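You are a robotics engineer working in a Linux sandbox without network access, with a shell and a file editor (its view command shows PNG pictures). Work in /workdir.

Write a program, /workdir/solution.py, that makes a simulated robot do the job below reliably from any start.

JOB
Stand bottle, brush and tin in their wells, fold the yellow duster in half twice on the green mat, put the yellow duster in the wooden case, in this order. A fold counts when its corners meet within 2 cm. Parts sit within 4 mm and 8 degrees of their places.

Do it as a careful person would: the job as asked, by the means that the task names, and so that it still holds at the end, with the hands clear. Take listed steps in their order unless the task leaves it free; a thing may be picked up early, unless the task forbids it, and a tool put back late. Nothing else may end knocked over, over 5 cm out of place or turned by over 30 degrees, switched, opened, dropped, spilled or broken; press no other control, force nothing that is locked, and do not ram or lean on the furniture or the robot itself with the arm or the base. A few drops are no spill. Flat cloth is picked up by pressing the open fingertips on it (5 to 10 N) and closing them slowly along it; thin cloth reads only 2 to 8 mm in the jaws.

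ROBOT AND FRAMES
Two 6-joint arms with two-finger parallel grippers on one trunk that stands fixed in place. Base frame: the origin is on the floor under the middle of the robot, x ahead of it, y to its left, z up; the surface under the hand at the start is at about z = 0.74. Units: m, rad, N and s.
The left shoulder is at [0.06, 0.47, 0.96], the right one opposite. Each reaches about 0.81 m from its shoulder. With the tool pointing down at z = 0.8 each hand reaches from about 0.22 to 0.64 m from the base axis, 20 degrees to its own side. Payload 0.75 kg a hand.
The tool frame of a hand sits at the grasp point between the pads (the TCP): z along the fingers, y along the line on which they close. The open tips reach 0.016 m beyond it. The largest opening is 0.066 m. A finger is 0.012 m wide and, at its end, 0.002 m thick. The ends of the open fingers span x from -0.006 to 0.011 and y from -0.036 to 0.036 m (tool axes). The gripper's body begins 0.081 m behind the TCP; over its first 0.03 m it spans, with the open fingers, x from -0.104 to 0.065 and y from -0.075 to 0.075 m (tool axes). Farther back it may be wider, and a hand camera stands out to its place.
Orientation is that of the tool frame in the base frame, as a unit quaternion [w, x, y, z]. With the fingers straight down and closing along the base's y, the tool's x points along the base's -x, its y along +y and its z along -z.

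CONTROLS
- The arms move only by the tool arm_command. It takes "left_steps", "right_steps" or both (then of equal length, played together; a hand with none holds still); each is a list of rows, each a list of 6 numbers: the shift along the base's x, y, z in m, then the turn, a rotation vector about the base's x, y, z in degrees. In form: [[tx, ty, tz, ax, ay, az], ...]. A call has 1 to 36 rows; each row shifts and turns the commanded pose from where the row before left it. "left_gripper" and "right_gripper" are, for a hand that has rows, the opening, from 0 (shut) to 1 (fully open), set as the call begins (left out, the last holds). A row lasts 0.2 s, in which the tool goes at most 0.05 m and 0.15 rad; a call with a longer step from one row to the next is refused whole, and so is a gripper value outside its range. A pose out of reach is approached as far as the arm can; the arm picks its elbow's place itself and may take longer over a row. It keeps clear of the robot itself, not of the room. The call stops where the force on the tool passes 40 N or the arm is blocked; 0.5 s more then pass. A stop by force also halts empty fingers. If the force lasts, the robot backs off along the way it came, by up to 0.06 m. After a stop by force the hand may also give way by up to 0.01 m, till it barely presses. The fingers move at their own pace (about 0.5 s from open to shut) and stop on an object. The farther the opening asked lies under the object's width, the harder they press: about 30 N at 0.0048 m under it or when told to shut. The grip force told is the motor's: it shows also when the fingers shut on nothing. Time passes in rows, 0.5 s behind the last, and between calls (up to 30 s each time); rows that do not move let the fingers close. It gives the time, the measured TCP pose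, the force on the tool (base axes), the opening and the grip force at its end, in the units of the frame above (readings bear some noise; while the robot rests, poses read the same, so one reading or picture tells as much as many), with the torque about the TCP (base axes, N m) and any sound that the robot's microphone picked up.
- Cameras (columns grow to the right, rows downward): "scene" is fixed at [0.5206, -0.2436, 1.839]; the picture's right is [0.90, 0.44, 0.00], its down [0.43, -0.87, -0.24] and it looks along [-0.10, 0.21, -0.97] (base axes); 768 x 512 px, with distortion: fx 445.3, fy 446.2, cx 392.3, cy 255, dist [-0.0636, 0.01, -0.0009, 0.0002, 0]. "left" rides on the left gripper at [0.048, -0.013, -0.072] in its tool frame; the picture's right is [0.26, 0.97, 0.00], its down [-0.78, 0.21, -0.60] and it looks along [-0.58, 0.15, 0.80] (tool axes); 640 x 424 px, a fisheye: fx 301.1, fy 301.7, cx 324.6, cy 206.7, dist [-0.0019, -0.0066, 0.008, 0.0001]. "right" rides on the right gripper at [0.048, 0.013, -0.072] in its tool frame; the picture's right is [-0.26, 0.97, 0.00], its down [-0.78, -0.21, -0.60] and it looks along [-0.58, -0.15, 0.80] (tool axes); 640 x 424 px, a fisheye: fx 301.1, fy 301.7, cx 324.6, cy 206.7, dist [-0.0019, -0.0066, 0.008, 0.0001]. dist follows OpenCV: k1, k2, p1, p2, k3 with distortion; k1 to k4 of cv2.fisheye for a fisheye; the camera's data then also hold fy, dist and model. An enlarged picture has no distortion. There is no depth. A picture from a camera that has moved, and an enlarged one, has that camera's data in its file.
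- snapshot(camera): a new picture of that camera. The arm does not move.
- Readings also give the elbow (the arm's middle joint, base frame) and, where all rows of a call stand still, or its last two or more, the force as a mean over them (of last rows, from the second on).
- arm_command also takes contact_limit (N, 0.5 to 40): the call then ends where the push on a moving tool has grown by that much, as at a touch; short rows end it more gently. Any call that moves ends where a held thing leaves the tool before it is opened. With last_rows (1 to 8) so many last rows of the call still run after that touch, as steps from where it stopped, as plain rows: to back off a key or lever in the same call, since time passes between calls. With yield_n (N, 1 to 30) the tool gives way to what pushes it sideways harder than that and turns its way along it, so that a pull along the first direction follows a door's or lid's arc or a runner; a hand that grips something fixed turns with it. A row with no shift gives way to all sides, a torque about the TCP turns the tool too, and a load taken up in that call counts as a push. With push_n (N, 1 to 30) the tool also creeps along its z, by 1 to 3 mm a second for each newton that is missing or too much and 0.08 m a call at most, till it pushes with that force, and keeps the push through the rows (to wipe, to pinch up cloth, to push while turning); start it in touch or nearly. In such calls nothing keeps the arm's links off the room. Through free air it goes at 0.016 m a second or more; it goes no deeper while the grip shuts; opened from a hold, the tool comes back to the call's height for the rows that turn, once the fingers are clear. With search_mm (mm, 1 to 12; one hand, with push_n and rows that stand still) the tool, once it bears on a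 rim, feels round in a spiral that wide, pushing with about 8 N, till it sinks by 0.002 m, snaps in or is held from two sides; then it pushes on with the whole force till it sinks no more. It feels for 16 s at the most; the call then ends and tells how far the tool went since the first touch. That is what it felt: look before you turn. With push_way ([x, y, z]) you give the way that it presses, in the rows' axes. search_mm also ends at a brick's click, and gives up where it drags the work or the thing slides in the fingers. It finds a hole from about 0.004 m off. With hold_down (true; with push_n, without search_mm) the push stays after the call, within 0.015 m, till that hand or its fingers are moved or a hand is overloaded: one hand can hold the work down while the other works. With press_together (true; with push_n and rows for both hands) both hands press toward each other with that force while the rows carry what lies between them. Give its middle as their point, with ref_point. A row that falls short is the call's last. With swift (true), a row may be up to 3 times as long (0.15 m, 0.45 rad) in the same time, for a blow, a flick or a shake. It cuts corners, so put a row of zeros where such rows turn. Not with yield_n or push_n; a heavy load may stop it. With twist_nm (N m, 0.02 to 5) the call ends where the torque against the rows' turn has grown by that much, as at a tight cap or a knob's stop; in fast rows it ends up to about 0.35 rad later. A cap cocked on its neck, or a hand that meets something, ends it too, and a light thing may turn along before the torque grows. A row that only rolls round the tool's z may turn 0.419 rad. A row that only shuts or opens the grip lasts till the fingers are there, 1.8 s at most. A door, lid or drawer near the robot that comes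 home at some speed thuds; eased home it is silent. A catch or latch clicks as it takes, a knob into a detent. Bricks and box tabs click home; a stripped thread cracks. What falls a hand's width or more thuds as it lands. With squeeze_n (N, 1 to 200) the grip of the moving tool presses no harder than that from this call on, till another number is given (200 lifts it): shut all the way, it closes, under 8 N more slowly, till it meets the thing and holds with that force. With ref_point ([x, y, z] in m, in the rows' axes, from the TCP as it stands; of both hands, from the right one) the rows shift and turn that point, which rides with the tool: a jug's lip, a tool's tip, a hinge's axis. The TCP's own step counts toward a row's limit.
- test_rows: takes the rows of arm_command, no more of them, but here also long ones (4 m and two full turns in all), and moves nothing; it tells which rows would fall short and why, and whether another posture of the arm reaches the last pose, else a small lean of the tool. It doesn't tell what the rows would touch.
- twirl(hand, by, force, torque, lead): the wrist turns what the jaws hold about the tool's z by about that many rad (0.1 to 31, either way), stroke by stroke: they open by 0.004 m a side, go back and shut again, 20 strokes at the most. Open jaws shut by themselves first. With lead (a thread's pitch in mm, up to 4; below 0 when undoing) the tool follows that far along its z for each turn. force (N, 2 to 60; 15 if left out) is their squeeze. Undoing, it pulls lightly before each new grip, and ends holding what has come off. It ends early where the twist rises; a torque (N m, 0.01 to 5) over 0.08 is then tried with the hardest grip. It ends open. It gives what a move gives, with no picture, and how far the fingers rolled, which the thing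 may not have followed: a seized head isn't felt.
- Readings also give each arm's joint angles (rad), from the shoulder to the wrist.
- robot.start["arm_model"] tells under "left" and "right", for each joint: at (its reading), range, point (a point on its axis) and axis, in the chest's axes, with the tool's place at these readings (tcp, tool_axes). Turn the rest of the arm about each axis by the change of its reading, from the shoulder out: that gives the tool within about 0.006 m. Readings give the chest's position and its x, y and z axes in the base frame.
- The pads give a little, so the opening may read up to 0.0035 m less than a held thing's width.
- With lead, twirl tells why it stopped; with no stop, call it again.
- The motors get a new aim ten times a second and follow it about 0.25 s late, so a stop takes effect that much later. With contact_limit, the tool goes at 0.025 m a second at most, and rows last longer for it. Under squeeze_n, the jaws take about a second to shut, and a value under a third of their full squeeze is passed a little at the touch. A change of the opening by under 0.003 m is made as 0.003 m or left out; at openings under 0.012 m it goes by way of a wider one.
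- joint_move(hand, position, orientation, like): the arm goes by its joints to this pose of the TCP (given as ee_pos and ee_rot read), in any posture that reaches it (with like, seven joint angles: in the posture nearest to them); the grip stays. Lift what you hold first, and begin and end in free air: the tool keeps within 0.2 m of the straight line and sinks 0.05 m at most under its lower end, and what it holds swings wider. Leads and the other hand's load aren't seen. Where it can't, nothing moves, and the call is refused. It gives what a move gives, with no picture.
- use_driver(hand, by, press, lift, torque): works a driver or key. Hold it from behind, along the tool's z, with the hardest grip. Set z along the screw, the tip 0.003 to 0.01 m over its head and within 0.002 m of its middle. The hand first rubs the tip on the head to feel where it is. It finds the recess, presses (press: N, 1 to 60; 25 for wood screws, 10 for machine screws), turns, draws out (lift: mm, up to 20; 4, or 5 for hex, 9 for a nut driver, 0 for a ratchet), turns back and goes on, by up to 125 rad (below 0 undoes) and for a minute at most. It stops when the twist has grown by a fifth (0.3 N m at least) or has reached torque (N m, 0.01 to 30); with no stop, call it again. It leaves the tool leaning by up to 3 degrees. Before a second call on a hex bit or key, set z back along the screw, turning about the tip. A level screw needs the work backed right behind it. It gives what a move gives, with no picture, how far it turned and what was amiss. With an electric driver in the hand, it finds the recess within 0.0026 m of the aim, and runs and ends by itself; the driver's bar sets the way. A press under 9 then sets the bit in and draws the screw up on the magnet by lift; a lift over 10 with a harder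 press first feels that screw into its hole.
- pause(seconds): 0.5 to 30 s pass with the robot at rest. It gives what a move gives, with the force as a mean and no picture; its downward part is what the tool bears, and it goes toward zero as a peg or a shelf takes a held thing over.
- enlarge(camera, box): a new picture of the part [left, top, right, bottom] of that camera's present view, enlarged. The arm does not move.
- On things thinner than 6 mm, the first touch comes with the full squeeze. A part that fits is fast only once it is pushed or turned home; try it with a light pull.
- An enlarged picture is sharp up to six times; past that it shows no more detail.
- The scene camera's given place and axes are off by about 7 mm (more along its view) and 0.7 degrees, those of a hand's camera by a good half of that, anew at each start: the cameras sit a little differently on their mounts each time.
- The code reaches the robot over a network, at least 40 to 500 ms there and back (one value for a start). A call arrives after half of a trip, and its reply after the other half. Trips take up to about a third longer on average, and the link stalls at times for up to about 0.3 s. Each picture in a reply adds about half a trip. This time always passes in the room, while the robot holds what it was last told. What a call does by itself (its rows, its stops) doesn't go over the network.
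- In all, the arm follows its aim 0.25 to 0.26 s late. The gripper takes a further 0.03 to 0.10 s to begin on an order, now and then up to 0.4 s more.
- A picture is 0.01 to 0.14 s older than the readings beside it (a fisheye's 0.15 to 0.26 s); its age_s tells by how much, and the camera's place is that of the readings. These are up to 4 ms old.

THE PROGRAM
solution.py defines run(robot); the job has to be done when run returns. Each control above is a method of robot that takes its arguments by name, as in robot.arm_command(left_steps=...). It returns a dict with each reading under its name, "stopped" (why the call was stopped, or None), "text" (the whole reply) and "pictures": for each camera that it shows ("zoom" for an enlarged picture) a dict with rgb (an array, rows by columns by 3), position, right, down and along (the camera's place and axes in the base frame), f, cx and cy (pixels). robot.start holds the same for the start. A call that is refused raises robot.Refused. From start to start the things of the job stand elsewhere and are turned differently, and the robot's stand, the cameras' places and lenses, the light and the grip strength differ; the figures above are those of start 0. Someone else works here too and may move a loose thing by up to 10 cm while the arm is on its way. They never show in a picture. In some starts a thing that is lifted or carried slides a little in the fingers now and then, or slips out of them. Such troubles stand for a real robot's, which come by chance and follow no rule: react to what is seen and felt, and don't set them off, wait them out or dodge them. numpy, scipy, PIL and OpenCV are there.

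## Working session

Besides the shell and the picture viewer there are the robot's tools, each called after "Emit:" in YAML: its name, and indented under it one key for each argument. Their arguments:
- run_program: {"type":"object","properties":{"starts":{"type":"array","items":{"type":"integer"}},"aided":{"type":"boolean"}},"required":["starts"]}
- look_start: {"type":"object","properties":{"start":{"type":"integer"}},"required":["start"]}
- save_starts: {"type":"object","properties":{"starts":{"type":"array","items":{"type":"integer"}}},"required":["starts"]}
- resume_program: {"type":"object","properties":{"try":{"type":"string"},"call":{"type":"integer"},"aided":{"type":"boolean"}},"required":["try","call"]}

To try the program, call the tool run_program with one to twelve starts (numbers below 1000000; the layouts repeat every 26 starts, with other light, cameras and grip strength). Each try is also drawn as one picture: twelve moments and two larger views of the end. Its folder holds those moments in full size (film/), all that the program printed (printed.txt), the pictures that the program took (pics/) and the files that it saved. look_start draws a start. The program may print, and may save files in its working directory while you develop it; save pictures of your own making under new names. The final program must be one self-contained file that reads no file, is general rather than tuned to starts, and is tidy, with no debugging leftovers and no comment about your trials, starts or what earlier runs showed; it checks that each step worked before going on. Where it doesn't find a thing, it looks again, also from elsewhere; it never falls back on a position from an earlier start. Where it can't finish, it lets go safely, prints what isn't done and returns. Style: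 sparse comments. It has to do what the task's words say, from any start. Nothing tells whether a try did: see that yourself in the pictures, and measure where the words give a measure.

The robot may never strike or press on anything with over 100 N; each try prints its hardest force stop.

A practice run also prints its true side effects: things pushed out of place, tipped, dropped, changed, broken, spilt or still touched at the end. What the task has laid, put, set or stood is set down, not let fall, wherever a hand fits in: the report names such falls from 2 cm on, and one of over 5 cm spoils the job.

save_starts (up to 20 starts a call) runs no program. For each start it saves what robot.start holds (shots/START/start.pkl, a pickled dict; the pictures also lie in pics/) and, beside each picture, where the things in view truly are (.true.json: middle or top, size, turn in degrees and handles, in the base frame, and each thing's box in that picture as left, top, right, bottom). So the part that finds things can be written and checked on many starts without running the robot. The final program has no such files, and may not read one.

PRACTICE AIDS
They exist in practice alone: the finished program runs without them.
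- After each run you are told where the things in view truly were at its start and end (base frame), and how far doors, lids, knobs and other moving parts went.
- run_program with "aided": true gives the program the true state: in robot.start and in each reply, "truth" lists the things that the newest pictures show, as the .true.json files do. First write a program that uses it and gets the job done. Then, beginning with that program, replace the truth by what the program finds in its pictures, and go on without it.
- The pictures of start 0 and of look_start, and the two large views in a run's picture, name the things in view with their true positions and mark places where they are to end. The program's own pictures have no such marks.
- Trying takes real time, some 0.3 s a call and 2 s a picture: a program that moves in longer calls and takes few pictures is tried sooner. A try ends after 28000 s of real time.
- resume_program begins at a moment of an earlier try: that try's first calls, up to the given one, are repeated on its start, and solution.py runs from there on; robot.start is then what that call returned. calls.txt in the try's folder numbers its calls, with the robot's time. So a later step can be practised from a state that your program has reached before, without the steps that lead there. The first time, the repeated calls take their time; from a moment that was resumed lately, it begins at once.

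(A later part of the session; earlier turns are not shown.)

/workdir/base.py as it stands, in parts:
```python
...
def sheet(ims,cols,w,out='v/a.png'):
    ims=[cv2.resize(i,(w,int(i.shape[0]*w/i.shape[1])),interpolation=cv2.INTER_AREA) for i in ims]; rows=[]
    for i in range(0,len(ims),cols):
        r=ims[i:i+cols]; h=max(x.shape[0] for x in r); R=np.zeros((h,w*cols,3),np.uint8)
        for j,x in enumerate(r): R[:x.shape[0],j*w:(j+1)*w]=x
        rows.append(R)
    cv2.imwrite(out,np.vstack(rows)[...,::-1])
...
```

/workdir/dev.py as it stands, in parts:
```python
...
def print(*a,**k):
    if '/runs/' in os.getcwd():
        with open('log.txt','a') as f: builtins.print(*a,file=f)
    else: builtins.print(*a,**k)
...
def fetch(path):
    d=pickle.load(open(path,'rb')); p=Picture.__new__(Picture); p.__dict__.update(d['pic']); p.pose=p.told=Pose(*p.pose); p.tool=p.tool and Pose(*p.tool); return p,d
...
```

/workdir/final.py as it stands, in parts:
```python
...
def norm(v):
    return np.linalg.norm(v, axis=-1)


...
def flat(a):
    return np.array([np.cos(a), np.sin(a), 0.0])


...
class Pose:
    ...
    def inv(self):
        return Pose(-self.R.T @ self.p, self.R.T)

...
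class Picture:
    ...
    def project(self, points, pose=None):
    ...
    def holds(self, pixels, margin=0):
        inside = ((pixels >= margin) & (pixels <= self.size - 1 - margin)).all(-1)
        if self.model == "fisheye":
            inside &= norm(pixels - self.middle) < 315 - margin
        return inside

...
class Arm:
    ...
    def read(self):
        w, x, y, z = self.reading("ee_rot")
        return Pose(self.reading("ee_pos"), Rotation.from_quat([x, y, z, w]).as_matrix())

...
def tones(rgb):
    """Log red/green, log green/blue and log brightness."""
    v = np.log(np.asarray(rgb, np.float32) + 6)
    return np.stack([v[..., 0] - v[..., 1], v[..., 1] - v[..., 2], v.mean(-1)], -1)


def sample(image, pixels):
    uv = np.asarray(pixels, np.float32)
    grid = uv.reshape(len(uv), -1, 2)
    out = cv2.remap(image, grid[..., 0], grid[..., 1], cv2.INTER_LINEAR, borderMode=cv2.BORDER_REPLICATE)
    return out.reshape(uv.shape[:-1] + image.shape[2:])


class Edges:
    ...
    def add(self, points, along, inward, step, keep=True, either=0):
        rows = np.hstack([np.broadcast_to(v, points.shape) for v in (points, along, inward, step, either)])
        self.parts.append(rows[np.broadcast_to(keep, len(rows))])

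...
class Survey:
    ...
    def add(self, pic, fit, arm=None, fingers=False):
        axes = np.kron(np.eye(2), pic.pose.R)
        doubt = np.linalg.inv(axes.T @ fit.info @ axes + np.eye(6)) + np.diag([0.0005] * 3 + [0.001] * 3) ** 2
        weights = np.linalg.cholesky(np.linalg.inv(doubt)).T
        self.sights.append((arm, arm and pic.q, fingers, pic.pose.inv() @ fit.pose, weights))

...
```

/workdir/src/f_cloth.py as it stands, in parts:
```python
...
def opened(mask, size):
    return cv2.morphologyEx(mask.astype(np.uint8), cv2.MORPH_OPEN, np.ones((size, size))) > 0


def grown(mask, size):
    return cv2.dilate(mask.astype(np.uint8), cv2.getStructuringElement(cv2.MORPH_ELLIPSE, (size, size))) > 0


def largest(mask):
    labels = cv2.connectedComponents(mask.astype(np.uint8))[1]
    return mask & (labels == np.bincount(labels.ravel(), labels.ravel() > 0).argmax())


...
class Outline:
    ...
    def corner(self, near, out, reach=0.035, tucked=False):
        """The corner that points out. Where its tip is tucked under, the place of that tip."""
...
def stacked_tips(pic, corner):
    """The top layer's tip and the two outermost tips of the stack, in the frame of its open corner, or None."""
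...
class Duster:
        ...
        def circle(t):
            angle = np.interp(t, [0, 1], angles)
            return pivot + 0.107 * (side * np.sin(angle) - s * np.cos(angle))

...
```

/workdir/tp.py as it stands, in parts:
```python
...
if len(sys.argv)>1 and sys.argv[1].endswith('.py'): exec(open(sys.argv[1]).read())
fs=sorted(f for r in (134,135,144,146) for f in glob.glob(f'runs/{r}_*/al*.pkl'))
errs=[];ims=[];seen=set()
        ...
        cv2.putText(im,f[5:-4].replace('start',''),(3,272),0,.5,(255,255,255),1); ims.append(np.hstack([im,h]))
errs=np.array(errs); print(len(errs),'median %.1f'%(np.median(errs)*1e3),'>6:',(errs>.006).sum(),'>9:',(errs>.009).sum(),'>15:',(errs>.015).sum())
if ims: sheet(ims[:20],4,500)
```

```bash
cd /workdir && sed -n 276,322p src/f_cloth.py && diff old/144/f_cloth.py src/f_cloth.py; ls old/144; cat dev.py; cat rt.py
```

```text
            if all(k is not None for k in below.values()):
                width = norm(below[rig.left] - below[rig.right])
                print('below', ahead, aside, round(np.degrees(yaw)), round((width - self.width) * 1e3))  #dev
                return below if -0.03 < width - self.width < 0.012 else None
        print('below?')  #dev
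        return None

    def first_fold(self, corners, yaw):
        """Hang the duster from its near corners, lay its lower half down, and bring the held corners back over it."""
        rig = self.rig
        drop = norm(corners[2:].mean(0) - corners[:2].mean(0)) - 1.5 * self.DEPTH
        a, b = self.take_hem(corners[:2], yaw)
        middle = (a + b) / 2
        hem, u, hang = self.HEM, flat(self.YAW), UP * (drop + 0.035)
        self.carry_hem([(middle + UP * 0.025, yaw)], 0.008, free=False)
        self.carry_hem([(middle + drop * (0.25 * flat(yaw) + 0.6 * UP), yaw),
                        ((middle + hem) / 2 + drop * 0.15 * flat(yaw) + hang, (yaw + self.YAW) / 2)])
        for _ in range(4):
            self.carry_hem([(hem - u * 0.08 + hang, self.YAW)], rest=5)
            route = [(-0.06, drop + 0.005), (-0.03, drop - 0.012), (0.01, drop - 0.022), (0.09, drop - 0.05),
                     (0.135, 0.11), (0.135, 0.09)]
            self.carry_hem([(hem + u * ahead + UP * high, self.YAW) for ahead, high in route], 0.02)
            below = self.lower_corners(hem + u * 0.04, self.YAW)
            if below:
                break
            self.carry_hem([(hem + u * 0.08 + UP * 0.12, self.YAW), (hem + u * 0.06 + hang, self.YAW)])
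        else:
            raise Trouble("the duster would not lie smooth")
        middle, across = (below[rig.left] + below[rig.right]) / 2, unit(below[rig.left] - below[rig.right])
        yaw = heading(across) - np.pi / 2
        goals = {rig.left: below[rig.left] - across * 0.001 + flat(yaw) * 0.002,
                 rig.right: below[rig.right] - across * 0.006 - flat(yaw) * 0.001}
        self.carry_hem([(middle + flat(yaw) * 0.01 + UP * 0.035, yaw), (middle + UP * 0.018, yaw)], 0.012)
        rig.settle({arm: self.holding(arm, k + UP * 0.014, yaw) for arm, k in goals.items()})
        rig.move({arm: [self.holding(arm, k + UP * 0.006, yaw)] for arm, k in goals.items()}, 0.006)
        print('off', [mm(a.pose.p - self.holding(a, k + UP * 0.006, yaw).p, yaw) for a, k in goals.items()])  #dev
        rig.play({arm: [arm.q] * 4 for arm in goals}, grips={arm: 0.034 for arm in goals})
        rig.move({arm: [arm.aim - flat(yaw - arm.sign * EIGHTH) * 0.004 + UP * 0.02, arm.aim + UP * 0.06] for arm in goals},
                 0.01, False)
        rig.play({arm: [arm.q] * 3 for arm in goals}, grips={arm: FULL_OPEN for arm in goals})
        gaps(rig, 'e1', yaw, [(0, 3), (1, 2)])  #dev
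        return middle + flat(yaw) * drop / 4, yaw

    def peel_route(self, arm, start, pivot, end, s, v, tilt, n=12):
        """The held corner swings about the pivot on a circle that leans toward the spine, turning over as it goes."""
        first, last = Pose(start, arm.aim.R), Pose(start, tool_axes(heading(s - v), -tilt))
        side = v * np.cos(0.58) + UP * np.sin(0.58)
390c390
<         end = target - s * (0.012 - 1.13 * shift @ s) + v * (0.021 - 1.7 * shift @ s) + UP * 0.03
---
>         end = target - s * (0.015 - 1.13 * shift @ s) + v * (0.025 - 1.7 * shift @ s) + UP * 0.03
527a528,538
>     def draw(self, corner, upper, lower, axis, short):
>         """Pin the layers that stick out along an axis, and swing the upper ones over them."""
>         out, along = np.eye(3)[axis], np.eye(3)[1 - axis]
>         over = max(0.0, (upper - lower) @ along)
>         slant = np.clip(np.arctan2(over, short), 0.25, 0.55)
>         by = np.clip(0.9 * np.hypot(short, over), 0.011, 0.024)
>         pin = upper + out * 0.65 * short - along * (0.013 + 0.056 * np.sin(slant)) - UP * 0.003
>         print('DRAW', 'xy'[axis], round(by * 1e3), '%.2f' % slant)  #dev
>         self.stroke(corner @ pin, corner.R @ (along * np.sin(slant) - out * np.cos(slant)),
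>                     np.linspace(0.056, 0.056 - by, int(by / 0.005) + 2), 0.04)
> 
529,531c540,542
<         """Draw the top layers toward the tip that sticks out most. Returns how far the tips are seen to lie apart."""
<         spread = np.inf
<         for draws_left in range(3 - on_mat, -1, -1):
---
>         """Bring the tips together over the lowest one, which lies near the corner. Returns how far they lie apart."""
>         spread, lowest = np.inf, np.array([0.004, 0.004 if on_mat else np.inf])
>         for draws_left in range(3, -1, -1):
536c547
<             if on_mat and tips[0][0] < tips[1][0] - 0.02 and tips[0][1] > tips[2][1] - 0.008:
---
>             if on_mat and tips[0][0] < -0.016 and tips[0][1] > tips[2][1] - 0.008:
538,540c549,553
<             short = (tips[1:] - tips[0]).diagonal()
<             spread, axis = norm(tips[:, None] - tips).max(), short.argmax()
<             if spread < 0.0145 or short[axis] < 0.007 or not draws_left:
---
>             spread = norm(tips[:, None] - tips).max()
>             upper = tips[:2].mean(0) if tips[1][0] > lowest[0] + 0.008 else tips[0]
>             short = np.minimum(tips[1:].diagonal(), lowest) - upper[:2]
>             axis = short.argmax()
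>             if spread < 0.0145 or short[axis] < 0.006 or not draws_left:
542,547c555
<             out, along = np.eye(3)[axis], np.eye(3)[1 - axis]
<             top, lower = tips[0], tips[1 + axis]
<             pin = along * (np.minimum(top, lower) - 0.016) + out * (0.35 * top + 0.65 * lower) - UP * 0.003
<             by = np.clip(short[axis] - 0.4 * short[1 - axis], 0.011, 0.024)
<             print('DRAW', 'xy'[axis], round(by * 1e3))  #dev
<             self.stroke(corner @ pin, corner.R @ unit(0.3 * along - out), np.linspace(0.056, 0.056 - by, int(by / 0.005) + 2), 0.04)
---
>             self.draw(corner, upper, tips[1 + axis], axis, short[axis])
a_geom.py
b_arm.py
c_fit.py
d_survey.py
e_parts.py
f_cloth.py
g_wells.py
h_job.py
import os, builtins
def print(*a,**k):
    if '/runs/' in os.getcwd():
        with open('log.txt','a') as f: builtins.print(*a,file=f)
    else: builtins.print(*a,**k)
START=int(os.getcwd().split('start')[-1]) if '/runs/' in os.getcwd() else 0
np.set_printoptions(precision=3,suppress=True,linewidth=200)
import pickle, json
def dump(tag,arm,goal=None):
    r=arm.pose; s=''
    if goal is not None: g=goal.gap(r); s=f'err {np.round(g[:3]*1e3,1)} {np.round(np.degrees(g[3:]),1)}'
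    print(tag,arm.side[0],'t',arm.rig.state['t'],r.p.round(4),s,'F',arm.reading('force'),'w',arm.width,arm.rig.state['stopped'] or '')
def thing(r,name,key='centre'):
    return next((t for t in r['truth'] if t['name']==name and key in t),None)
def cube(c,r):
    return np.array(c)+np.array([[a,b,d] for a in(-1,1) for b in(-1,1) for d in(-1,1)])*r
def load(path):
    p=json.load(open(path+'.json')); p['rgb']=cv2.imread(path+'.png')[...,::-1].copy(); return Picture(p)
def save_state(rig,case,name='state.pkl',**more):
    o=rig.overview
    pickle.dump(dict(arms=[(a.offsets,a.mount_error,a.mount.p,a.mount.R) for a in rig.arms],case=(case.p,case.R),view=(o.pose.p,o.pose.R),start=rig.robot.start,**more),open(name,'wb'))
def restore(robot,path):
    d=pickle.load(open(path,'rb')); now=robot.start; robot.start=d['start']; rig=Rig(robot); robot.start=now
    rig.state=robot.pause(seconds=.5)
    for a,(o,m,p,R) in zip(rig.arms,d['arms']):
        a.offsets,a.mount_error,a.mount=o,m,Pose(p,R); a.resync()
    rig.overview.pose=Pose(*d['view'])
    return rig,Pose(*d['case']),d
def surveyed(robot):
    rig=Rig(robot); rig.park(); f=f'/workdir/cache/{START}.pkl'
    if os.path.exists(f):
        d=pickle.load(open(f,'rb'))
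        for a,(o,m,p,R) in zip(rig.arms,d['arms']):
            a.q=a.q+o-a.offsets; a.offsets,a.mount_error=o,m
        rig.overview.pose=Pose(*d['view']); return rig,Pose(*d['case'])
    sv=Survey(rig,find_case(rig)); sv.run(); save_state(rig,sv.case); return rig,sv.case
def true_corners(rig):
    if 'truth' not in rig.robot.start: rig.true=np.zeros((4,3)); return rig.true
    t=thing(rig.robot.enlarge(camera='scene',box=rig.overview.box(cube(getattr(rig,'where',[.42,.05,TABLE]),[.25,.35,0]))),'yellow duster'); rig.true=np.array(t['own_corners']) if t and 'own_corners' in t else np.zeros((4,3)); return rig.true
def mm(v,yaw=0): return (np.asarray(v)@rot_z(yaw)*1e3).round().astype(int).tolist()
def gaps(rig,tag,yaw,pairs):
    if 'truth' not in rig.robot.start: return
    k=true_corners(rig); d=k[:,None]-k; open('marks.txt','a').write(f'{tag.split()[0]}:{rig.robot.n} '); print(tag,[mm(k[i]-k[j],yaw) for i,j in pairs],*(['max %.0f/%.0f'%(norm(d[...,:2]).max()*1e3,norm(d).max()*1e3)] if len(pairs)>2 else []))
def keep(pic,name,**more):
    pickle.dump(dict(pic=pic.__dict__|dict(rgb=pic.rgb,pose=(pic.pose.p,pic.pose.R),told=None,tool=(pic.tool.p,pic.tool.R) if getattr(pic,'tool',None) else None),**more),open(name+'.pkl','wb'))
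def fetch(path):
    d=pickle.load(open(path,'rb')); p=Picture.__new__(Picture); p.__dict__.update(d['pic']); p.pose=p.told=Pose(*p.pose); p.tool=p.tool and Pose(*p.tool); return p,d
NAMES=dict(bottle='fluid bottle',brush='record brush',tin='putty tin',case='wooden case')
def tcase(r):
    t=thing(r,'wooden case','top')
    if t: R=rot_z(np.radians(t['yaw']+90)); return Pose(np.array(t['top'])+R@[.029,0,-.005],R)
def tpose(t,name):
    return Pose(np.array(t['centre'])-UP*t['size'][2]/2,rot_z(np.radians(t['yaw']+90*(name=='case'))))
def check(b,part):
    if 'truth' not in b.rig.robot.start: return ''
    r=b.rig.robot.snapshot(camera='left')
    t,c=thing(r,NAMES[part.name]),tcase(r)
    return 'T%s/%d'%(mm((c@part.well).p-tpose(t,part.name).p),t['tilt']) if t and c else 'T?'
ALL=[(0,3),(1,3),(2,3)]
def cloth_ready(robot):
    rig,case=surveyed(robot); b=Bench(rig,case); b.parts=[]; b.see_case=lambda guess=None: b.set_case(guess or b.case)
    b.slide(Pose([.40,.52,TABLE])); del b.see_case
    return rig,b
import sys,re,glob,numpy as np
R=np.array([[np.cos(.72),-np.sin(.72)],[np.sin(.72),np.cos(.72)]])
for f in sorted(glob.glob(f'runs/{sys.argv[1]}_*/log.txt'),key=lambda f:int(f.split('start')[1].split('/')[0])):
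    out=[]
    for l in open(f):
        w=l.split()
        if not w: continue
        if w[0] in('AL','shut','CASE','END') and 'max' in l:
            v=np.array(re.findall(r'-?\d+',l.split('max')[0]),float).reshape(3,3)[:,:2]@R
            out.append({'AL':'','shut':'SH ','CASE':'CASE ','END':'END '}[w[0]]+' '.join('%d,%d'%tuple(x.round()) for x in v)+' <'+w[-1]+'>')
        elif w[0] in('DRAW','PUSH','SHOVE','DOUBT','AGAIN','STROKE','shut3','Not','UNWIND','REDO'): out.append(l.strip().replace(', ',','))
        elif w[0]=='tips' and len(w)==1: out.append('NOTIPS')
    print(f.split('start')[1].split('/')[0],' | '.join(out))
```

```bash
cd /workdir && python3 rt.py 144; cat src/g_wells.py | sed -n 1,200p
```

```text
208 0,-4 2,-5 -3,0 <7/8> | shut3 4.2 | SH 1,-5 3,-5 -2,1 <8/9> | 2,-1 1,1 -2,18 <19/19> | DRAW x 18 | 5,-3 8,-7 6,7 <14/18> | END 5,-3 9,-7 5,7 <14/18>
210 0,4 8,2 8,10 <13/16> | shut3 3.2 | SH 1,3 5,4 4,11 <12/14> | 0,4 2,13 4,22 <21/23> | DRAW x 11 | 1,4 4,11 9,16 <18/19> | END 0,4 4,10 8,15 <17/18>
213 AGAIN a corner of the duster is not where it was seen | 0,7 9,-15 1,-11 <25/25> | DRAW y 11 | 0,8 9,-12 2,-3 <23/23> | DRAW x 11 | 1,6 8,-19 1,-14 <25/25> | shut3 3.0 | SH 1,4 5,-16 -2,-13 <21/22> | 4,5 0,1 2,10 <10/12> | END 3,4 -1,1 1,10 <10/12>
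215 -1,-2 -36,-17 -15,-16 <40/41> | DRAW y 23 | 1,-1 -31,-10 -15,-3 <33/39> | DRAW y 24 | 2,-1 -41,-8 -15,-4 <44/44> | shut3 8.2 | SH 3,-5 -40,-12 -9,-10 <44/44> | 0,6 -44,8 -13,7 <44/45> | DRAW x 14 | 2,4 -42,4 -8,-1 <44/44> | END 2,5 -43,4 -8,0 <45/45>
216 3,2 11,9 9,12 <15/16> | shut3 2.6 | SH 4,3 9,10 7,14 <16/17> | 3,4 7,16 6,22 <23/24> | DRAW x 11 | 3,4 8,13 9,16 <18/19> | END 3,4 7,14 7,16 <18/18>
218 2,-3 2,-4 -1,-2 <5/8> | shut3 2.6 | SH 5,-7 4,-9 2,-6 <10/11> | 2,4 2,5 1,10 <10/12> | END 1,4 2,5 1,10 <10/12>
221 8,1 8,-4 -5,-9 <16/17> | DRAW y 12 | 8,1 9,-2 -4,-5 <13/16> | DRAW x 11 | 8,-2 9,-5 -5,-14 <18/19> | shut3 7.0 | SH 9,-2 8,-6 -4,-9 <15/17> | 5,6 2,6 -6,10 <12/15> | DRAW x 14 | 8,6 5,5 -2,1 <11/13> | END 8,6 5,5 -2,3 <10/13>
222 1,-8 4,-5 0,-9 <9/11> | shut3 3.1 | SH 2,-8 3,-4 -1,-10 <9/11> | 1,2 0,6 0,14 <14/16> | END 1,1 1,6 1,14 <14/16>
226 -5,7 5,1 -3,-9 <17/17> | DRAW y 14 | -5,8 7,6 -1,0 <11/15> | shut3 1.8 | SH -1,3 11,-1 6,-7 <13/16> | 2,4 13,-3 13,14 <19/22> | DRAW x 20 | 7,-5 24,-13 24,4 <27/27> | DRAW x 11 | 6,-5 23,-13 26,-3 <26/28> | END 7,-5 23,-11 26,-1 <26/27>
228 -5,4 9,4 6,7 <13/14> | shut3 2.6 | SH -5,4 5,5 5,7 <10/11> | -3,4 3,12 10,27 <29/29> | DRAW x 12 | 1,2 9,7 17,17 <24/24> | END 1,2 8,8 15,19 <24/24>
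231 1,7 0,-3 -6,-5 <15/16> | shut3 8.9 | SH 2,5 -3,-3 -11,1 <13/14> | 3,8 -4,3 -11,24 <27/28> | DRAW x 24 | 0,12 -2,3 -3,5 <12/13> | END 0,12 -2,4 -4,6 <12/13>
233 7,-1 2,-16 -5,-7 <17/17> | DRAW y 11 | 8,1 4,-13 -3,0 <14/15> | shut3 1.8 | SH 10,-4 5,-17 -3,-2 <17/18> | 11,-7 4,-14 -3,13 <28/28> | DRAW x 24 | 12,-8 6,-12 3,-4 <14/14> | END 12,-8 6,-12 2,-4 <14/15>


# ---------------------------------------------------------------- the case and its wells

AREA = np.array([[0.17, -0.3, TABLE], [0.82, 0.66, TABLE]])
CASE_BOX = corners_of([0, 0, CASE_HIGH / 2], np.r_[CASE_HALF, CASE_HIGH / 2])
INSERT_BOX = corners_of([WELL_X, 0, INSERT_TOP], [CASE_HALF[0] - WELL_X, CASE_HALF[1], 0])
HIGH, HOVER = TABLE + 0.165, INSERT_TOP - FLOOR + 0.006


class Slipped(Trouble):
    """A part has left the fingers."""


Plan = namedtuple("Plan", "ease place roll goal hand")


class Bench:
    """Where the case and the parts are, and how the left hand moves them."""

    def __init__(self, rig, case):
        self.rig, self.arm, self.case, self.parts = rig, rig.left, case, all_parts()
        self.cloth, self.opening = None, 0.0
        self.n = 0  #dev

    def solids(self, but=None):
        return case_solids(self.case) + [p.solid for p in self.parts if p is not but and p.pose is not None]

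    def set_case(self, pose):
        self.case = Pose(at_height(pose.p, TABLE), rot_z(pose.yaw))
        for part in self.parts:
            if part.seated:
                part.pose = self.case @ part.well

    def fit_case(self, pic, guess, spread, held=None):
        filled = [part for part in self.parts if part.seated or part is held]
        for part in filled:
            cover(pic, part.hull(guess @ part.well) if part.seated else part.hull(part.pose))
        return fit_shape(pic, lambda eye: case_shape(eye, [p.name for p in filled if p.seated]), guess, spread, pic.hidden)

    def look_into(self, case):
        self.rig.travel({self.arm: self.arm.reach(case @ [0.02, 0, 0.19], tool_axes(case.yaw, -0.2))},
                        grips={self.arm: FULL_OPEN}, rest=1)
        return self.arm.look()

    def see_case(self, guess=None):
        """Find the case again: from above, or with the hand's camera."""
        rig, guess = self.rig, guess or self.case
        for attempt in range(4):
            if attempt % 2:
                pic = self.look_into(guess)
            else:
                guess = find_case(rig) if attempt else guess
                rig.park()
                pic = rig.look(guess @ corners_of([0, 0, 0.015], [0.17, 0.145, 0.015]))
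            fit = self.fit_case(pic, guess, np.hstack([np.diag(level_spread(0.012, 0.1)),
                                                       sway(pic, guess, 0.002, 0.004) * (attempt % 2)]))
            print('case', attempt, '%.2f' % fit.share, fit.count, mm(fit.pose.p - guess.p)[:2], '%.1f' % np.degrees(fit.pose.yaw))  #dev
            if fit.share > 0.45 and fit.count > 80:
                return self.set_case(fit.pose)
        raise Trouble("the case is not in sight")

    def floor(self, point):
        return TABLE + FLOOR * (Solid(self.case, CASE_HALF, 1).distance(point) <= 0)

    def locate(self, parts, upset=False, near=None):
        """Find loose parts. Those that may be upset are sought lying, too, and inside the case."""
        rig = self.rig
        for part in parts:
            part.pose = None
        for i, pic in enumerate(rig.lookouts(self.arm, near)):
            low, high = (np.maximum(pic.tool.p - 0.2, AREA[0]), np.minimum(pic.tool.p + 0.25, AREA[1])) if pic.tool else AREA
            closer = lambda point: pic if pic.tool else rig.look(corners_of(point + UP * 0.04, 0.08 if upset else 0.06))
            keep(pic, f'locate{i}')  #dev
            cover(pic, self.case @ (INSERT_BOX if upset else CASE_BOX))
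            for part in sorted(self.parts, key=lambda part: part.pose is None):
                if part.pose is None:
                    part.pose = part.find(pic, low, high, closer, self.floor, upset)
                    (i or upset or not part.pose) and print('found', part.name, i, part.pose and mm(part.pose.p)[:2])  #dev
                if part.pose is not None:
                    cover(pic, part.hull(part.pose))
            if all(part.pose is not None for part in parts):
                return
        missing = [part for part in parts if part.pose is None]
        if upset:
            raise Trouble("not found: " + ", ".join(part.name for part in missing))
        self.locate(missing, True)

    def ease(self, poses, width, solids):
        """Over 1 where the poses are well in reach and leave the hand room."""
        free = min(slack(inverse(self.arm.side, pose)) for pose in poses)
        return free - 1 if free < 0 else min(free / 0.15, room(poses, hand_points(width), solids) / 0.008, 1.5)

    def plan(self, part, goals):
        """One grasp that suits both the part's place and one of the goals."""
        solids, plans = self.solids(part), []
        places = [part.pose] if fallen(part.pose) else part.alike(part.pose)
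        rolls = [0] if len(places) > 2 else [0, -0.18, 0.18, -0.36, 0.36]

        def worth(pose, way, width):
            ease = self.ease([pose + way * d for d in (0, 0.02, 0.05)], width, solids)
            return ease - 0.08 * abs(inverse(self.arm.side, pose)[5])

        for tilt, hand in part.grasps():
            width = part.span(hand)
            start = max(((worth(pose, -pose.R[:, 2], width + 0.02) - 2 * abs(roll), place, roll) for place in places
                         for roll in rolls for pose in [rolled(place @ hand, roll)]), key=lambda option: option[0])
            end = max(((worth(goal @ hand, UP, width + 0.002), goal) for goal in goals), key=lambda option: option[0])
            low, high = sorted([start[0], end[0]])
            plans.append((low + 0.3 * high - 0.8 * abs(tilt), Plan(low, *start[1:], end[1], hand)))
        return max(plans, key=lambda plan: plan[0])[1]

    def sight(self, part, near, shift):
        """The resting part as the hand's camera sees it, or None."""
        pic = self.arm.look()
        fit, pose = part.spot(pic, near, shift, 8 * shift)
        self.n += 1; keep(pic, f'{part.name}{self.n:02d}_see', near=(near.p, near.R))  #dev
        (fit.share < .5 or norm(fit.pose.p - near.p) > .007) and print('see %.2f' % fit.share, mm(fit.pose.p - near.p, near.yaw))  #dev
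        return pose if fit.share > 0.42 and fit.count >= 20 else None

    def take(self, part, plan):
        """Pick the part up. Returns the hand's pose on it, or None."""
        rig, arm, (_, place, roll, _, hand) = self.rig, self.arm, plan
        width = part.span(hand)
        grasp = lambda: rolled(place @ hand, roll)
        back, opening = -grasp().R[:, 2], min(width + (0.018 if roll else 0.024), FULL_OPEN)
        clear = np.max((place @ part.points - grasp().p) @ back) + 0.029
        above = back * min(0.15, (HIGH - grasp().p[2]) / back[2])
        print(part.name, '%.1f/%.0f' % (plan.ease, np.degrees(np.arccos(back[2]))), roll or '', 'fallen' * int(fallen(place)))  #dev
        rig.travel({arm: Pose(at_height(grasp().p + above, HIGH), grasp().R)}, grips={arm: FULL_OPEN})
        arm.follow([grasp() + above], rest=1)
        rig.settle({arm: grasp() + above}, 0.015)
        seen = self.sight(part, place, 0.007)
        if seen is not None and norm(seen.p - place.p) < 0.025:
            place = Pose(at_height(seen.p, place.p[2]), seen.R)
            arm.follow([grasp() + back * (clear + 0.01)], 0.025, rest=1)
            seen = self.sight(part, place, 0.003)
        if seen is not None and norm(seen.p - place.p) < 0.015 and norm(arm.pose.p - arm.aim.p) < 0.015:
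            place = seen
            arm.follow([grasp() + back * clear, grasp()], 0.012, grips={arm: opening}, rest=1)
            place = self.sight(part, place, 0.001) or place
            rig.settle({arm: grasp()}, 0.003, 1)
            arm.grip(0, 5)
            print('shut %.1f' % (arm.width * 1e3), mm(arm.pose.p - grasp().p, place.yaw))  #dev
            if -0.005 < arm.width - width < 0.002:
                self.opening, shift = arm.width, place.inv() @ arm.pose.p - hand.p
                return hand + (shift - hand.R[:, 1] * (shift @ hand.R[:, 1]))
            arm.grip(opening, 3)
            arm.q = arm.joints
            arm.follow([arm.aim + back * clear], 0.015, free=False)
        self.rise()
        return None

    def glide(self, poses, step, **options):
        """Straight lines for the hand, which turns the way its joints allow."""
        arm, path = self.arm, []
        arm.rebase()
        start, q = arm.aim.p, arm.q
        for pose in poses:
            goal = inverse(arm.side, pose)
            n = int(max(norm(pose.p - start) / step, np.abs(goal - q).max() / 0.13)) + 1
            path += [inverse(arm.side, Pose(start + (pose.p - start) * t, forward(arm.side, q + (goal - q) * t).R))
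                     for t in np.linspace(0, 1, n + 1)[1:]]
            start, q = pose.p, goal
        return self.rig.play({arm: path}, **options)

    def check_hold(self, part):
        if self.arm.width < self.opening - 0.005:
            raise Slipped(f"the {part.name} slipped out of the hand")

    def carry(self, part, to, hand, least):
        """Bring the part over its goal on the lowest way that has room."""
        arm, start, end, solids = self.arm, self.arm.pose, to @ hand, self.solids(part)
        points = np.vstack([hand_points(self.opening), hand.inv() @ part.points])
        a, b = (inverse(arm.side, pose) for pose in (start, end))
        turned = forward(arm.side, (a + b) / 2).R
        ways = []
        for height in np.arange(least, 0.125, 0.02):
            z = max(start.p[2], end.p[2]) + height
            for aside in (0, 0.06, -0.06, 0.11, -0.11):
                via = (start.p + end.p) / 2 + np.cross(UP, unit(end.p - start.p)) * aside
                way = [Pose(at_height(p, z), R) for p, R in ((start.p, start.R), (via, turned), (end.p, end.R))]
                if slack(inverse(arm.side, way[1])) > 0.02 or not aside:
                    gap = room([p.toward(q, t) for p, q in zip(way, way[1:]) for t in np.linspace(0.1, 0.9, 9)], points, solids)
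                    ways.append((min(gap, 0.013) - 0.05 * height - 0.005 * abs(aside), way))
        way = max(ways, key=lambda option: option[0])[1]
        self.rig.lift([arm], way[0].p[2] - start.p[2], holding=True)
        self.check_hold(part)
        self.glide(way[1:], 0.025, holding=True, rest=1)
        print('carried', mm(way[0].p - start.p)[2], '%.1f' % (arm.width * 1e3))  #dev
        self.check_hold(part)

    def in_hand(self, part, pic, hand):
        """The hand's pose on the held part: between the jaws it can only slide and swivel."""
        pose, (x, y, z) = pic.tool @ hand.inv(), pic.tool.R.T
        turn = lambda axis: np.r_[np.cross(axis, pose.p - pic.tool.p), axis]
        spread = np.array([np.r_[x * 0.003, 0, 0, 0], np.r_[y * 0.0007, 0, 0, 0], np.r_[z * 0.004, 0, 0, 0],
                           turn(x) * 0.004, turn(y) * 0.1, turn(z) * 0.006]).T
        fit = part.fit(pic, pose, spread)
        self.share = fit.share  #dev
```

```bash
cd /workdir && cat > tp2.py <<'EOF'
import sys,glob; exec(open('base.py').read())
for a in sys.argv[1:]:
    if a.endswith('.py'): exec(open(a).read())
fs=sorted(f for r in (134,135,144,146,147,148,149) for f in glob.glob(f'runs/{r}_*/al*.pkl'))
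errs=[];ims=[];seen=set();E=[]
for f in fs:
    p,d=fetch(f); c=Pose(*d['corner']); 
    if not np.any(d['true']): continue
    t=stacked_tips(p,c); k=c.inv()@d['true']
    if t is None: print(f,'None'); continue
    off=np.mean([t[i]-k[(k@flat(w)).argmax()] for i,w in((1,.2),(2,1.37))],0)
    k=k+off
    e=norm((t[0]-k[2])[:2]); errs.append(e); E.append((t[0]-k[2])[:2])
    if e>.008:
        key=(f.split('/')[1],c.p[2]>.746)
        if key in seen and 'all' not in sys.argv: continue
        seen.add(key)
        rgb,marks,top=stacked_tips.dbg; im=np.ascontiguousarray(rgb.clip(0,255).astype(np.uint8))
        g=cv2.cvtColor(im,cv2.COLOR_RGB2GRAY).astype(np.float32); h=((g-cv2.GaussianBlur(g,(0,0),12))*8+128).clip(0,255).astype(np.uint8); h=np.dstack([h]*3); 
        im[marks]=im[marks]*.6
        for pt,col in [(k[0],(0,0,255)),(k[1],(0,255,0)),(k[2],(255,0,0)),(k[3],(0,0,0)),(t[0],(255,255,255))]:
            for q in (im,h): cv2.circle(q,(int(pt[1]/.0005+190),int(pt[0]/.0005+190)),3,col,1)
        cv2.putText(im,f[5:-4].replace('start',''),(3,272),0,.5,(255,255,255),1); ims.append(np.hstack([im,h]))
errs=np.array(errs); print(len(errs),'median %.1f'%(np.median(errs)*1e3),'>5:',(errs>.005).sum(),'>8:',(errs>.008).sum(),'>15:',(errs>.015).sum(),'bias',np.median(E,0)*1e3,len(ims))
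if ims: sheet(ims[:24],4,500)
EOF
cat base.py; time python3 tp2.py
```

```text
for _f in sorted(__import__('glob').glob('src/[a-y]_*.py'))+['dev.py']: exec(open('/workdir/'+_f).read())
np.set_printoptions(linewidth=200,suppress=True,precision=4)
def draw(pic,shape,pose,hidden=None,im=None,k=1):
    if im is None: im=cv2.resize(pic.rgb,None,fx=k,fy=k,interpolation=cv2.INTER_CUBIC)
    pts,uv,n,step=seen_edges(pic,shape,pose,hidden)
    if len(uv)==0: return im
    off=match_edges(cv2.GaussianBlur(pic.rgb.astype(np.float32),(0,0),.7),uv,n,step,2.5)
    for p,o in zip(uv,off): cv2.circle(im,tuple(np.round(((p+.5)*k-.5)*8).astype(int)),9,(0,255,255) if abs(o)<1 else (255,0,255),-1,cv2.LINE_AA,3)
    return im
def sheet(ims,cols,w,out='v/a.png'):
    ims=[cv2.resize(i,(w,int(i.shape[0]*w/i.shape[1])),interpolation=cv2.INTER_AREA) for i in ims]; rows=[]
    for i in range(0,len(ims),cols):
        r=ims[i:i+cols]; h=max(x.shape[0] for x in r); R=np.zeros((h,w*cols,3),np.uint8)
        for j,x in enumerate(r): R[:x.shape[0],j*w:(j+1)*w]=x
        rows.append(R)
    cv2.imwrite(out,np.vstack(rows)[...,::-1])
import glob
class A: pass
def replay(f):
    p,d=fetch(f); b=Bench.__new__(Bench); b.parts=all_parts(); b.n=0; b.case=Pose(*d['case']); b.arm=A(); b.arm.look=lambda:p
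    part=next(x for x in b.parts if x.name in os.path.basename(f))
    for x in b.parts[:b.parts.index(part)]: x.seated=True
    global keep; keep=lambda *a,**k:0
    c,h,seat=b.over_well(part,b.case,Pose(*d['hand'])); filled=[x.name for x in b.parts if x.seated]
    im=draw(p,lambda e:case_shape(e,filled),c or b.case,p.hidden); im=draw(p,part.shapes[0],part.pose,None,im=im); im[p.hidden>0]=im[p.hidden>0]*.8
    return b.info,im
def see(f):
    p,d=fetch(f); part=next(x for x in all_parts() if x.name in os.path.basename(f)); near=Pose(*d['near'])
    fit=part.fit(p,near,np.hstack([np.diag(level_spread(.007,.056)),sway(p,near,.003,.006)]))
    return draw(p,part.shapes[0],fit.pose,p.hidden)
217 median 2.4 >5: 44 >8: 30 >15: 20 bias [-1.1115  0.2509] 18
real	0m6.294s
user	0m5.858s
sys	0m0.663s
```

View /workdir/v/a.png

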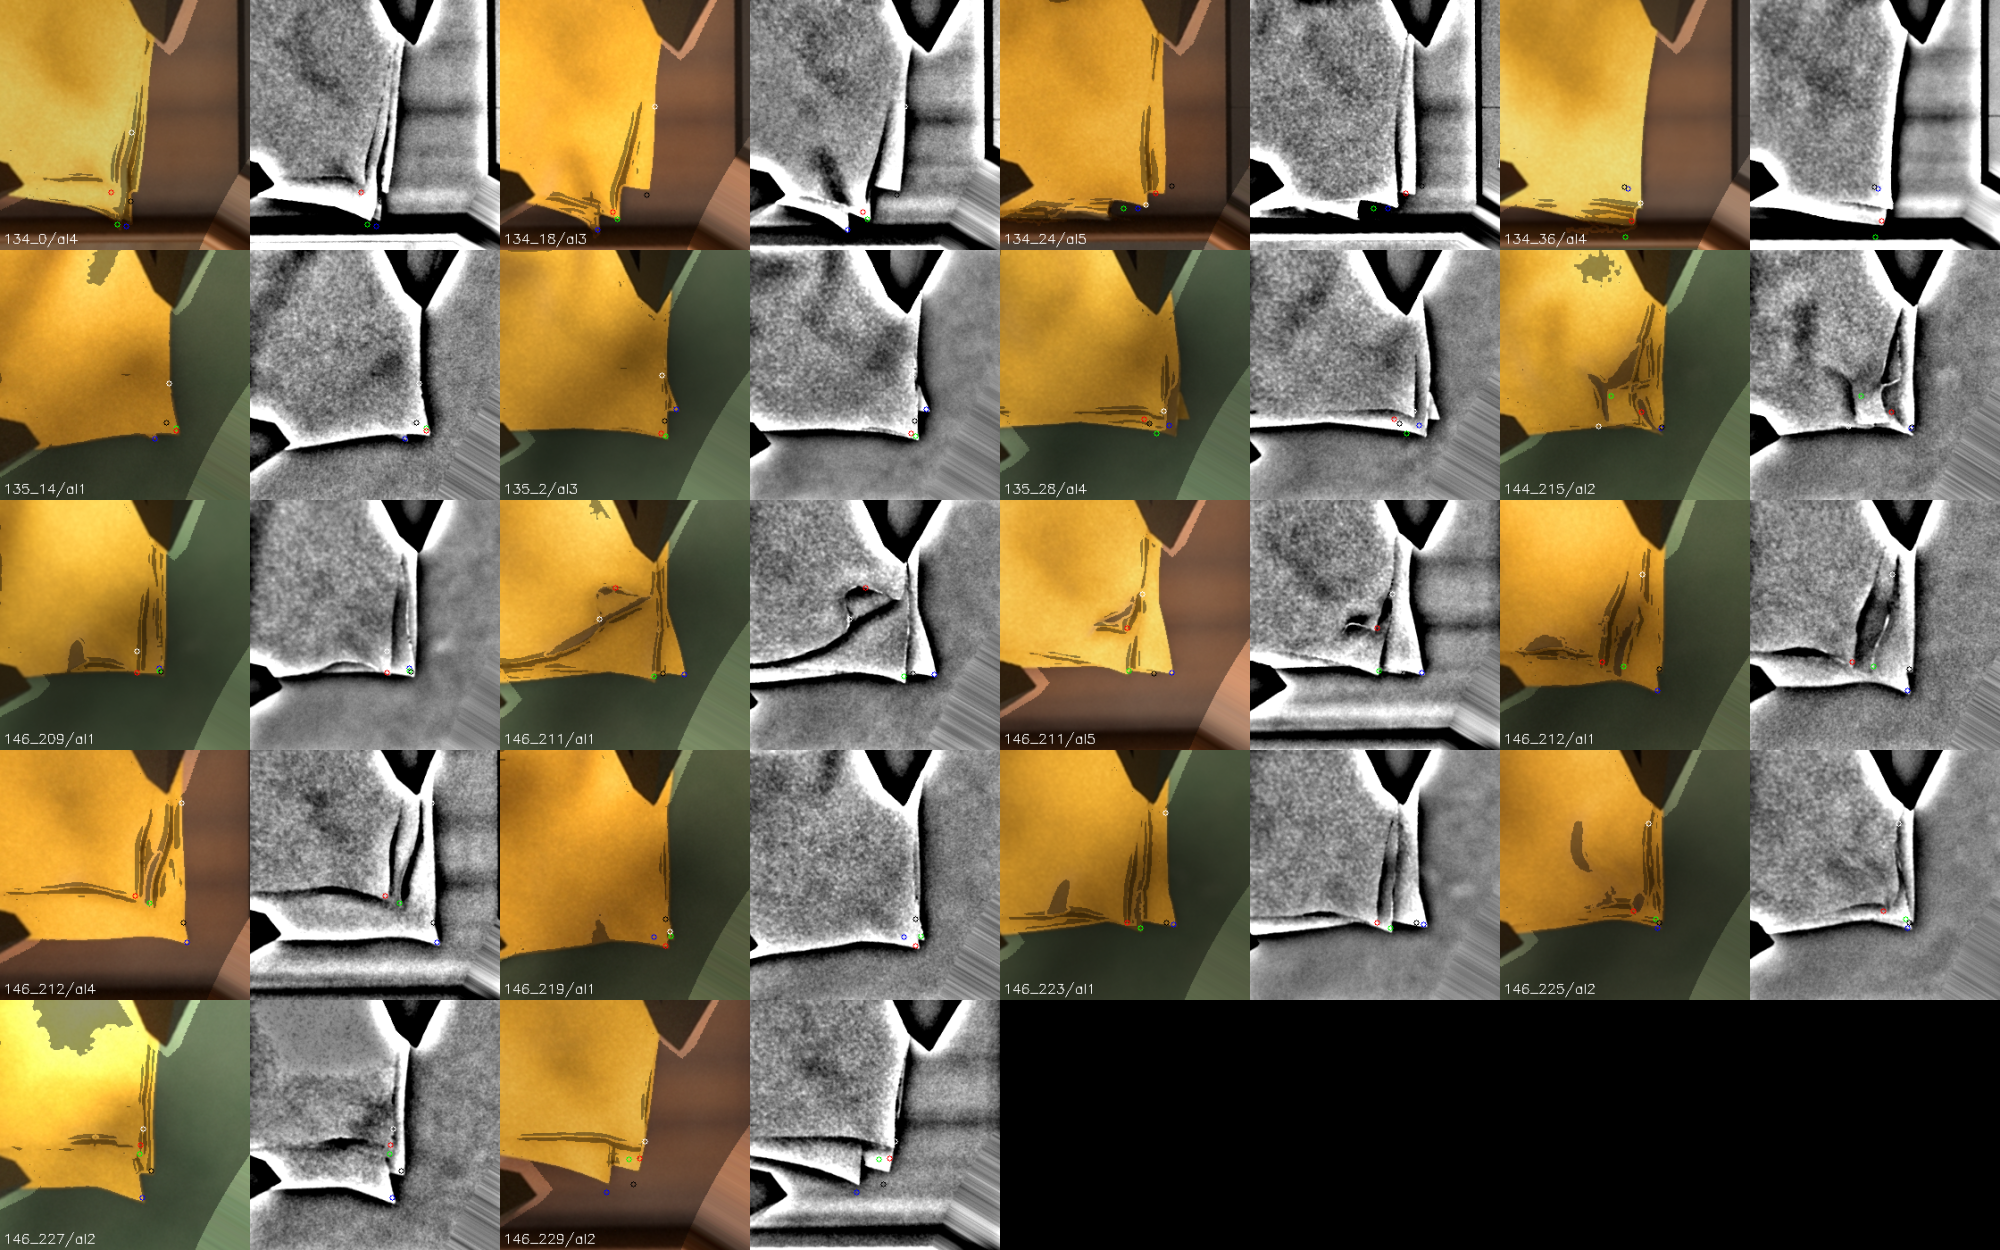

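```bash
cd /workdir && nproc && cat > tp3.py <<'EOF'
import sys,glob,itertools; exec(open('base.py').read())
from scipy import ndimage
fs=sorted(f for r in (134,135,144,146) for f in glob.glob(f'runs/{r}_*/al*.pkl'))
grid = np.mgrid[-190:90, -190:90, 0:1][..., 0].transpose(1, 2, 0) * 0.0005
D=[]
for f in fs:
    pic,d=fetch(f); corner=Pose(*d['corner']); k=corner.inv()@d['true']
    pixels = pic.project(corner @ grid)
    red, warm, light = tones(sample(pic.rgb, pixels)).transpose(2, 0, 1)
    seen = pic.holds(pixels) & (sample(pic.hidden, pixels) == 0) & (light > 2.8)
    yellow = cv2.GaussianBlur(warm - red.clip(0), (0, 0), 1)
    low, high = np.percentile(yellow[seen], [25, 85])
    cloth = largest(opened(seen & (yellow > (low + high) / 2), 3))
    cloth = cloth | seen & (grid[...,:2].max(2) < -0.045)
    cloth = ndimage.binary_fill_holes(cloth)
    inner = ~grown(~cloth, 7)
    def blurred(across, along):
        sums = [cv2.GaussianBlur(np.float32(image * inner), (0, 0), across, sigmaY=along) for image in (light, 1)]
        return sums[0] / (sums[1] + 1e-6)
    lines = np.maximum(abs(blurred(1.5, 5) - blurred(3.5, 5)), abs(blurred(5, 1.5) - blurred(5, 3.5)))
    sharp = cloth & ~grown(~seen, 21) & (cv2.GaussianBlur(np.float32(cloth), (0, 0), 4) < 0.45)
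    t=[grid[sharp][(grid[sharp] @ flat(way)).argmax()] for way in (0.2,1.37)]
    off=np.mean([t[i]-k[(k@flat(w)).argmax()] for i,w in((0,.2),(1,1.37))],0)
    D.append((f,seen,cloth,inner,lines,np.median(lines[inner]),k+off))
def ev(fac,size,wed,thr,ways):
    wedge = cv2.fillPoly(np.zeros((111, 111), np.float32), [np.int32([[110, 110], [0, wed], [wed, 0]])], 1)
    E=[]
    for f,seen,cloth,inner,lines,med,k in D:
        m=inner&(lines>max(fac*med,.004*fac/4.5))
        if size:
            n,lab,st,_=cv2.connectedComponentsWithStats(m.astype(np.uint8)); m=m&(st[:,2:4].max(1)>=size)[lab]
        marks=seen&~cloth|m
        c=cv2.filter2D(np.float32(marks), -1, wedge, anchor=(110, 110), borderType=cv2.BORDER_CONSTANT)
        e=[]
        for th in thr:
            P=grid[cloth&(c<th)]
            e.append([(P[(P@flat(w)).argmax()]-k[2])[:2] for w in ways])
        E.append(e)
    return np.array(E)
res=[]
thr=(6,15,30,60); ways=(.6,.785,.95,1.15)
for fac,size,wed in itertools.product((3.5,4.5,5.5),(0,14,22),(85,70,55)):
    E=ev(fac,size,wed,thr,ways); 
    for i,th in enumerate(thr):
        for j,w in enumerate(ways):
            e=E[:,i,j]; b=np.median(e,0); n=norm(e-b)
            res.append((np.minimum(n,.015).mean()*1e3,(n>.005).sum(),(n>.008).sum(),(n>.015).sum(),fac,size,wed,th,w,(b*1e3).round(1).tolist()))
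for r in sorted(res)[:15]: print('%.2f'%r[0],*r[1:])
print([r for r in res if r[4:9]==(4.5,0,85,6,1.15)])
EOF
time python3 tp3.py
```

```text
2
3.05 34 17 7 3.5 22 70 30 0.95 [0.0, 0.8]
3.09 34 16 6 4.5 0 85 15 0.95 [-0.8, 0.3]
3.09 28 17 5 3.5 22 85 15 0.95 [-1.0, 0.3]
3.10 35 16 6 4.5 14 85 15 0.95 [-0.8, 0.3]
3.11 32 18 6 3.5 22 85 30 0.95 [-0.8, 0.4]
3.12 32 17 7 3.5 14 70 60 0.95 [0.2, 1.2]
3.12 30 19 8 3.5 22 70 15 0.95 [-0.2, 0.3]
3.13 32 17 7 3.5 0 70 60 0.95 [0.2, 1.2]
3.13 33 20 6 3.5 0 85 60 0.95 [-0.6, 0.7]
3.13 27 17 4 3.5 22 85 6 0.95 [-1.3, 0.1]
3.14 32 18 6 3.5 14 85 60 0.95 [-0.6, 0.8]
3.18 34 17 7 3.5 22 85 60 0.95 [-0.6, 0.7]
3.18 33 18 9 3.5 22 70 6 0.95 [-0.3, 0.2]
3.19 36 18 9 4.5 0 85 30 0.95 [-0.5, 0.5]
3.20 37 20 8 3.5 14 70 30 0.95 [0.1, 0.7]
[(np.float64(3.642555247025281), np.int64(37), np.int64(28), np.int64(16), 4.5, 0, 85, 6, 1.15, [-1.1, 0.3])]
real	0m36.784s
user	0m36.804s
sys	0m1.160s
```

```bash
cd /workdir && python3 rt.py 146; grep -n "0.035" src/g_wells.py; sed -n '/def bring/,/^    def [a-z_]*(self.*):$/p' src/g_wells.py | head -40
```

```text
209 -2,1 -1,0 -9,-11 <14/16> | DRAW y 13 0.25 | -2,-1 1,2 -6,-7 <11/12> | DRAW x 13 0.25 | -1,1 1,2 -5,-5 <9/12> | shut3 2.5 | SH -1,-2 0,0 -6,-7 <9/12> | -2,1 0,5 -2,7 <7/10> | END -2,2 0,6 -2,7 <7/10>
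211 8,9 -3,-4 -53,12 <61/66> | DRAW y 24 0.25 | 8,9 -3,-4 -22,7 <30/33> | DRAW x 24 0.25 | 7,7 -3,-12 -36,-4 <45/52> | DRAW x 24 0.25 | 9,1 0,-23 -35,-11 <46/52> | shut3 8.0 | SH 8,3 -2,-19 -37,-12 <48/54> | 7,8 -11,-9 -29,5 <35/39> | DRAW x 24 0.25 | 8,9 -9,-6 -27,5 <35/40> | DRAW x 24 0.25 | 8,10 -9,-4 -25,3 <33/37> | DRAW x 24 0.25 | 8,12 -9,-3 -24,4 <32/36> | END 6,12 -9,-4 -24,4 <32/36>
212 8,-9 -14,-14 -24,-21 <35/35> | DRAW x 24 0.25 | 8,-8 -17,-17 -27,-26 <39/39> | DRAW x 24 0.25 | 8,-7 -17,-16 -28,-27 <42/42> | shut3 2.8 | SH 8,-6 -19,-15 -28,-21 <38/38> | 10,-6 -21,-7 -29,-10 <39/39> | DRAW x 24 0.25 | 10,-4 -19,-7 -28,-12 <39/39> | DRAW x 24 0.25 | 15,-6 -15,-2 -26,-9 <41/41> | DRAW y 14 0.25 | 15,-5 -13,2 -24,3 <40/40> | END 15,-4 -14,1 -23,3 <39/39>
214 -5,5 2,-8 -4,-9 <15/16> | shut3 2.6 | SH -4,5 -2,-6 -8,-4 <11/12> | -4,3 -8,2 -8,19 <21/21> | DRAW x 20 0.43 | -2,-6 -6,-7 0,0 <9/10>
217 7,-19 -16,-18 -28,-21 <35/36> | DRAW y 22 0.25 | 8,-17 -12,-3 -25,-1 <36/36> | DRAW y 12 0.25 | 9,-17 -10,-3 -22,8 <40/40> | shut3 1.8 | SH 9,-21 -11,-10 -24,2 <41/41> | 2,-18 -16,-1 -24,24 <49/51> | DRAW y 11 0.25 | 4,-15 -14,-1 -23,25 <49/50> | DRAW y 11 0.25 | 5,-14 -13,0 -22,26 <49/49> | END 4,-14 -15,0 -22,28 <49/49>
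219 3,-12 9,-4 11,-10 <15/16> | shut3 1.8 | SH 3,-13 7,-4 5,1 <14/15> | 2,-15 1,-3 4,35 <49/49> | DRAW y 22 0.55 | 4,-9 5,17 6,42 <51/52> | DRAW x 24 0.55 | 3,-8 6,17 9,37 <45/46> | DRAW x 24 0.55 | 4,-9 7,18 9,36 <45/45> | END 4,-8 5,19 7,37 <44/44>
220 7,-12 -7,4 -3,-2 <21/21> | shut3 4.0 | SH 8,-11 -10,6 -8,4 <25/25> | 6,-9 -12,20 -8,27 <39/39> | DRAW x 24 0.55 | 6,-8 -7,9 -2,3 <21/22> | END 6,-8 -8,8 -3,4 <21/21>
223 3,2 -7,-13 -15,-17 <26/26> | shut3 3.5 | SH 5,0 -10,-7 -17,-5 <23/24> | 7,9 -12,12 -17,15 <24/25> | DRAW x 21 0.25 | 6,12 -6,0 -8,-2 <20/21> | DRAW y 20 0.25 | 6,11 -2,15 -4,20 <20/22> | DRAW x 17 0.54 | 7,0 1,2 -1,5 <9/9> | END 7,0 1,2 -2,4 <9/10>
224 1,6 3,-4 -3,-3 <10/11> | shut3 2.4 | SH 2,5 2,-3 -4,-2 <8/10> | 2,6 0,5 -4,3 <7/11> | END 1,6 0,4 -5,3 <7/11>
225 0,-4 -5,-4 -14,-14 <20/21> | DRAW y 18 0.25 | 2,-3 -3,0 -15,-7 <16/17> | shut3 8.2 | SH 2,-3 -5,3 -17,-4 <19/19> | 0,-8 -11,15 -17,14 <28/28> | END 1,-8 -11,13 -17,12 <27/27>
227 5,-17 -15,-4 -18,-4 <27/27> | DRAW y 11 0.25 | 8,-14 -11,1 -14,5 <30/30> | shut3 1.9 | SH 8,-19 -16,-3 -21,5 <37/38> | 2,-16 -22,4 -19,39 <60/60> | DRAW y 24 0.55 | 4,-15 -17,17 -18,42 <61/61> | DRAW y 24 0.55 | 5,-15 -13,25 -17,46 <65/65> | DRAW y 24 0.55 | 6,-14 -12,32 -15,49 <66/66> | END 7,-14 -12,32 -15,49 <67/67>
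229 AGAIN a corner of the duster is not where it was seen | 2,-16 -3,1 1,1 <18/18> | shut3 2.3 | SH -3,-17 -9,4 -7,5 <22/22> | -7,-14 -12,8 -8,12 <26/27> | DRAW x 24 0.55 | -7,-30 -8,-8 -3,-7 <30/33> | DRAW y 18 0.38 | -4,-26 -7,-5 -2,-2 <26/27> | DRAW y 12 0.40 | -3,-24 -6,-2 0,4 <27/28> | END -4,-23 -6,-2 -1,3 <27/28>
275:        self.carry(part, to, hand, 0.035)
436:        if norm(self.case.p - goal.p) > 0.035:
    def bring(self, goal, within, tries=3):
        """Slide the case to the goal, first clearing its way."""
        for _ in range(tries):
            gap = self.case.gap(goal)
            if norm(gap[:3]) + 0.12 * abs(gap[5]) < within:
                return
            for part in self.in_the_way(goal):
                self.handle(part, goal)
            self.slide(goal)
        if norm(self.case.p - goal.p) > 0.035:
            raise Trouble("the case could not be slid along")
```

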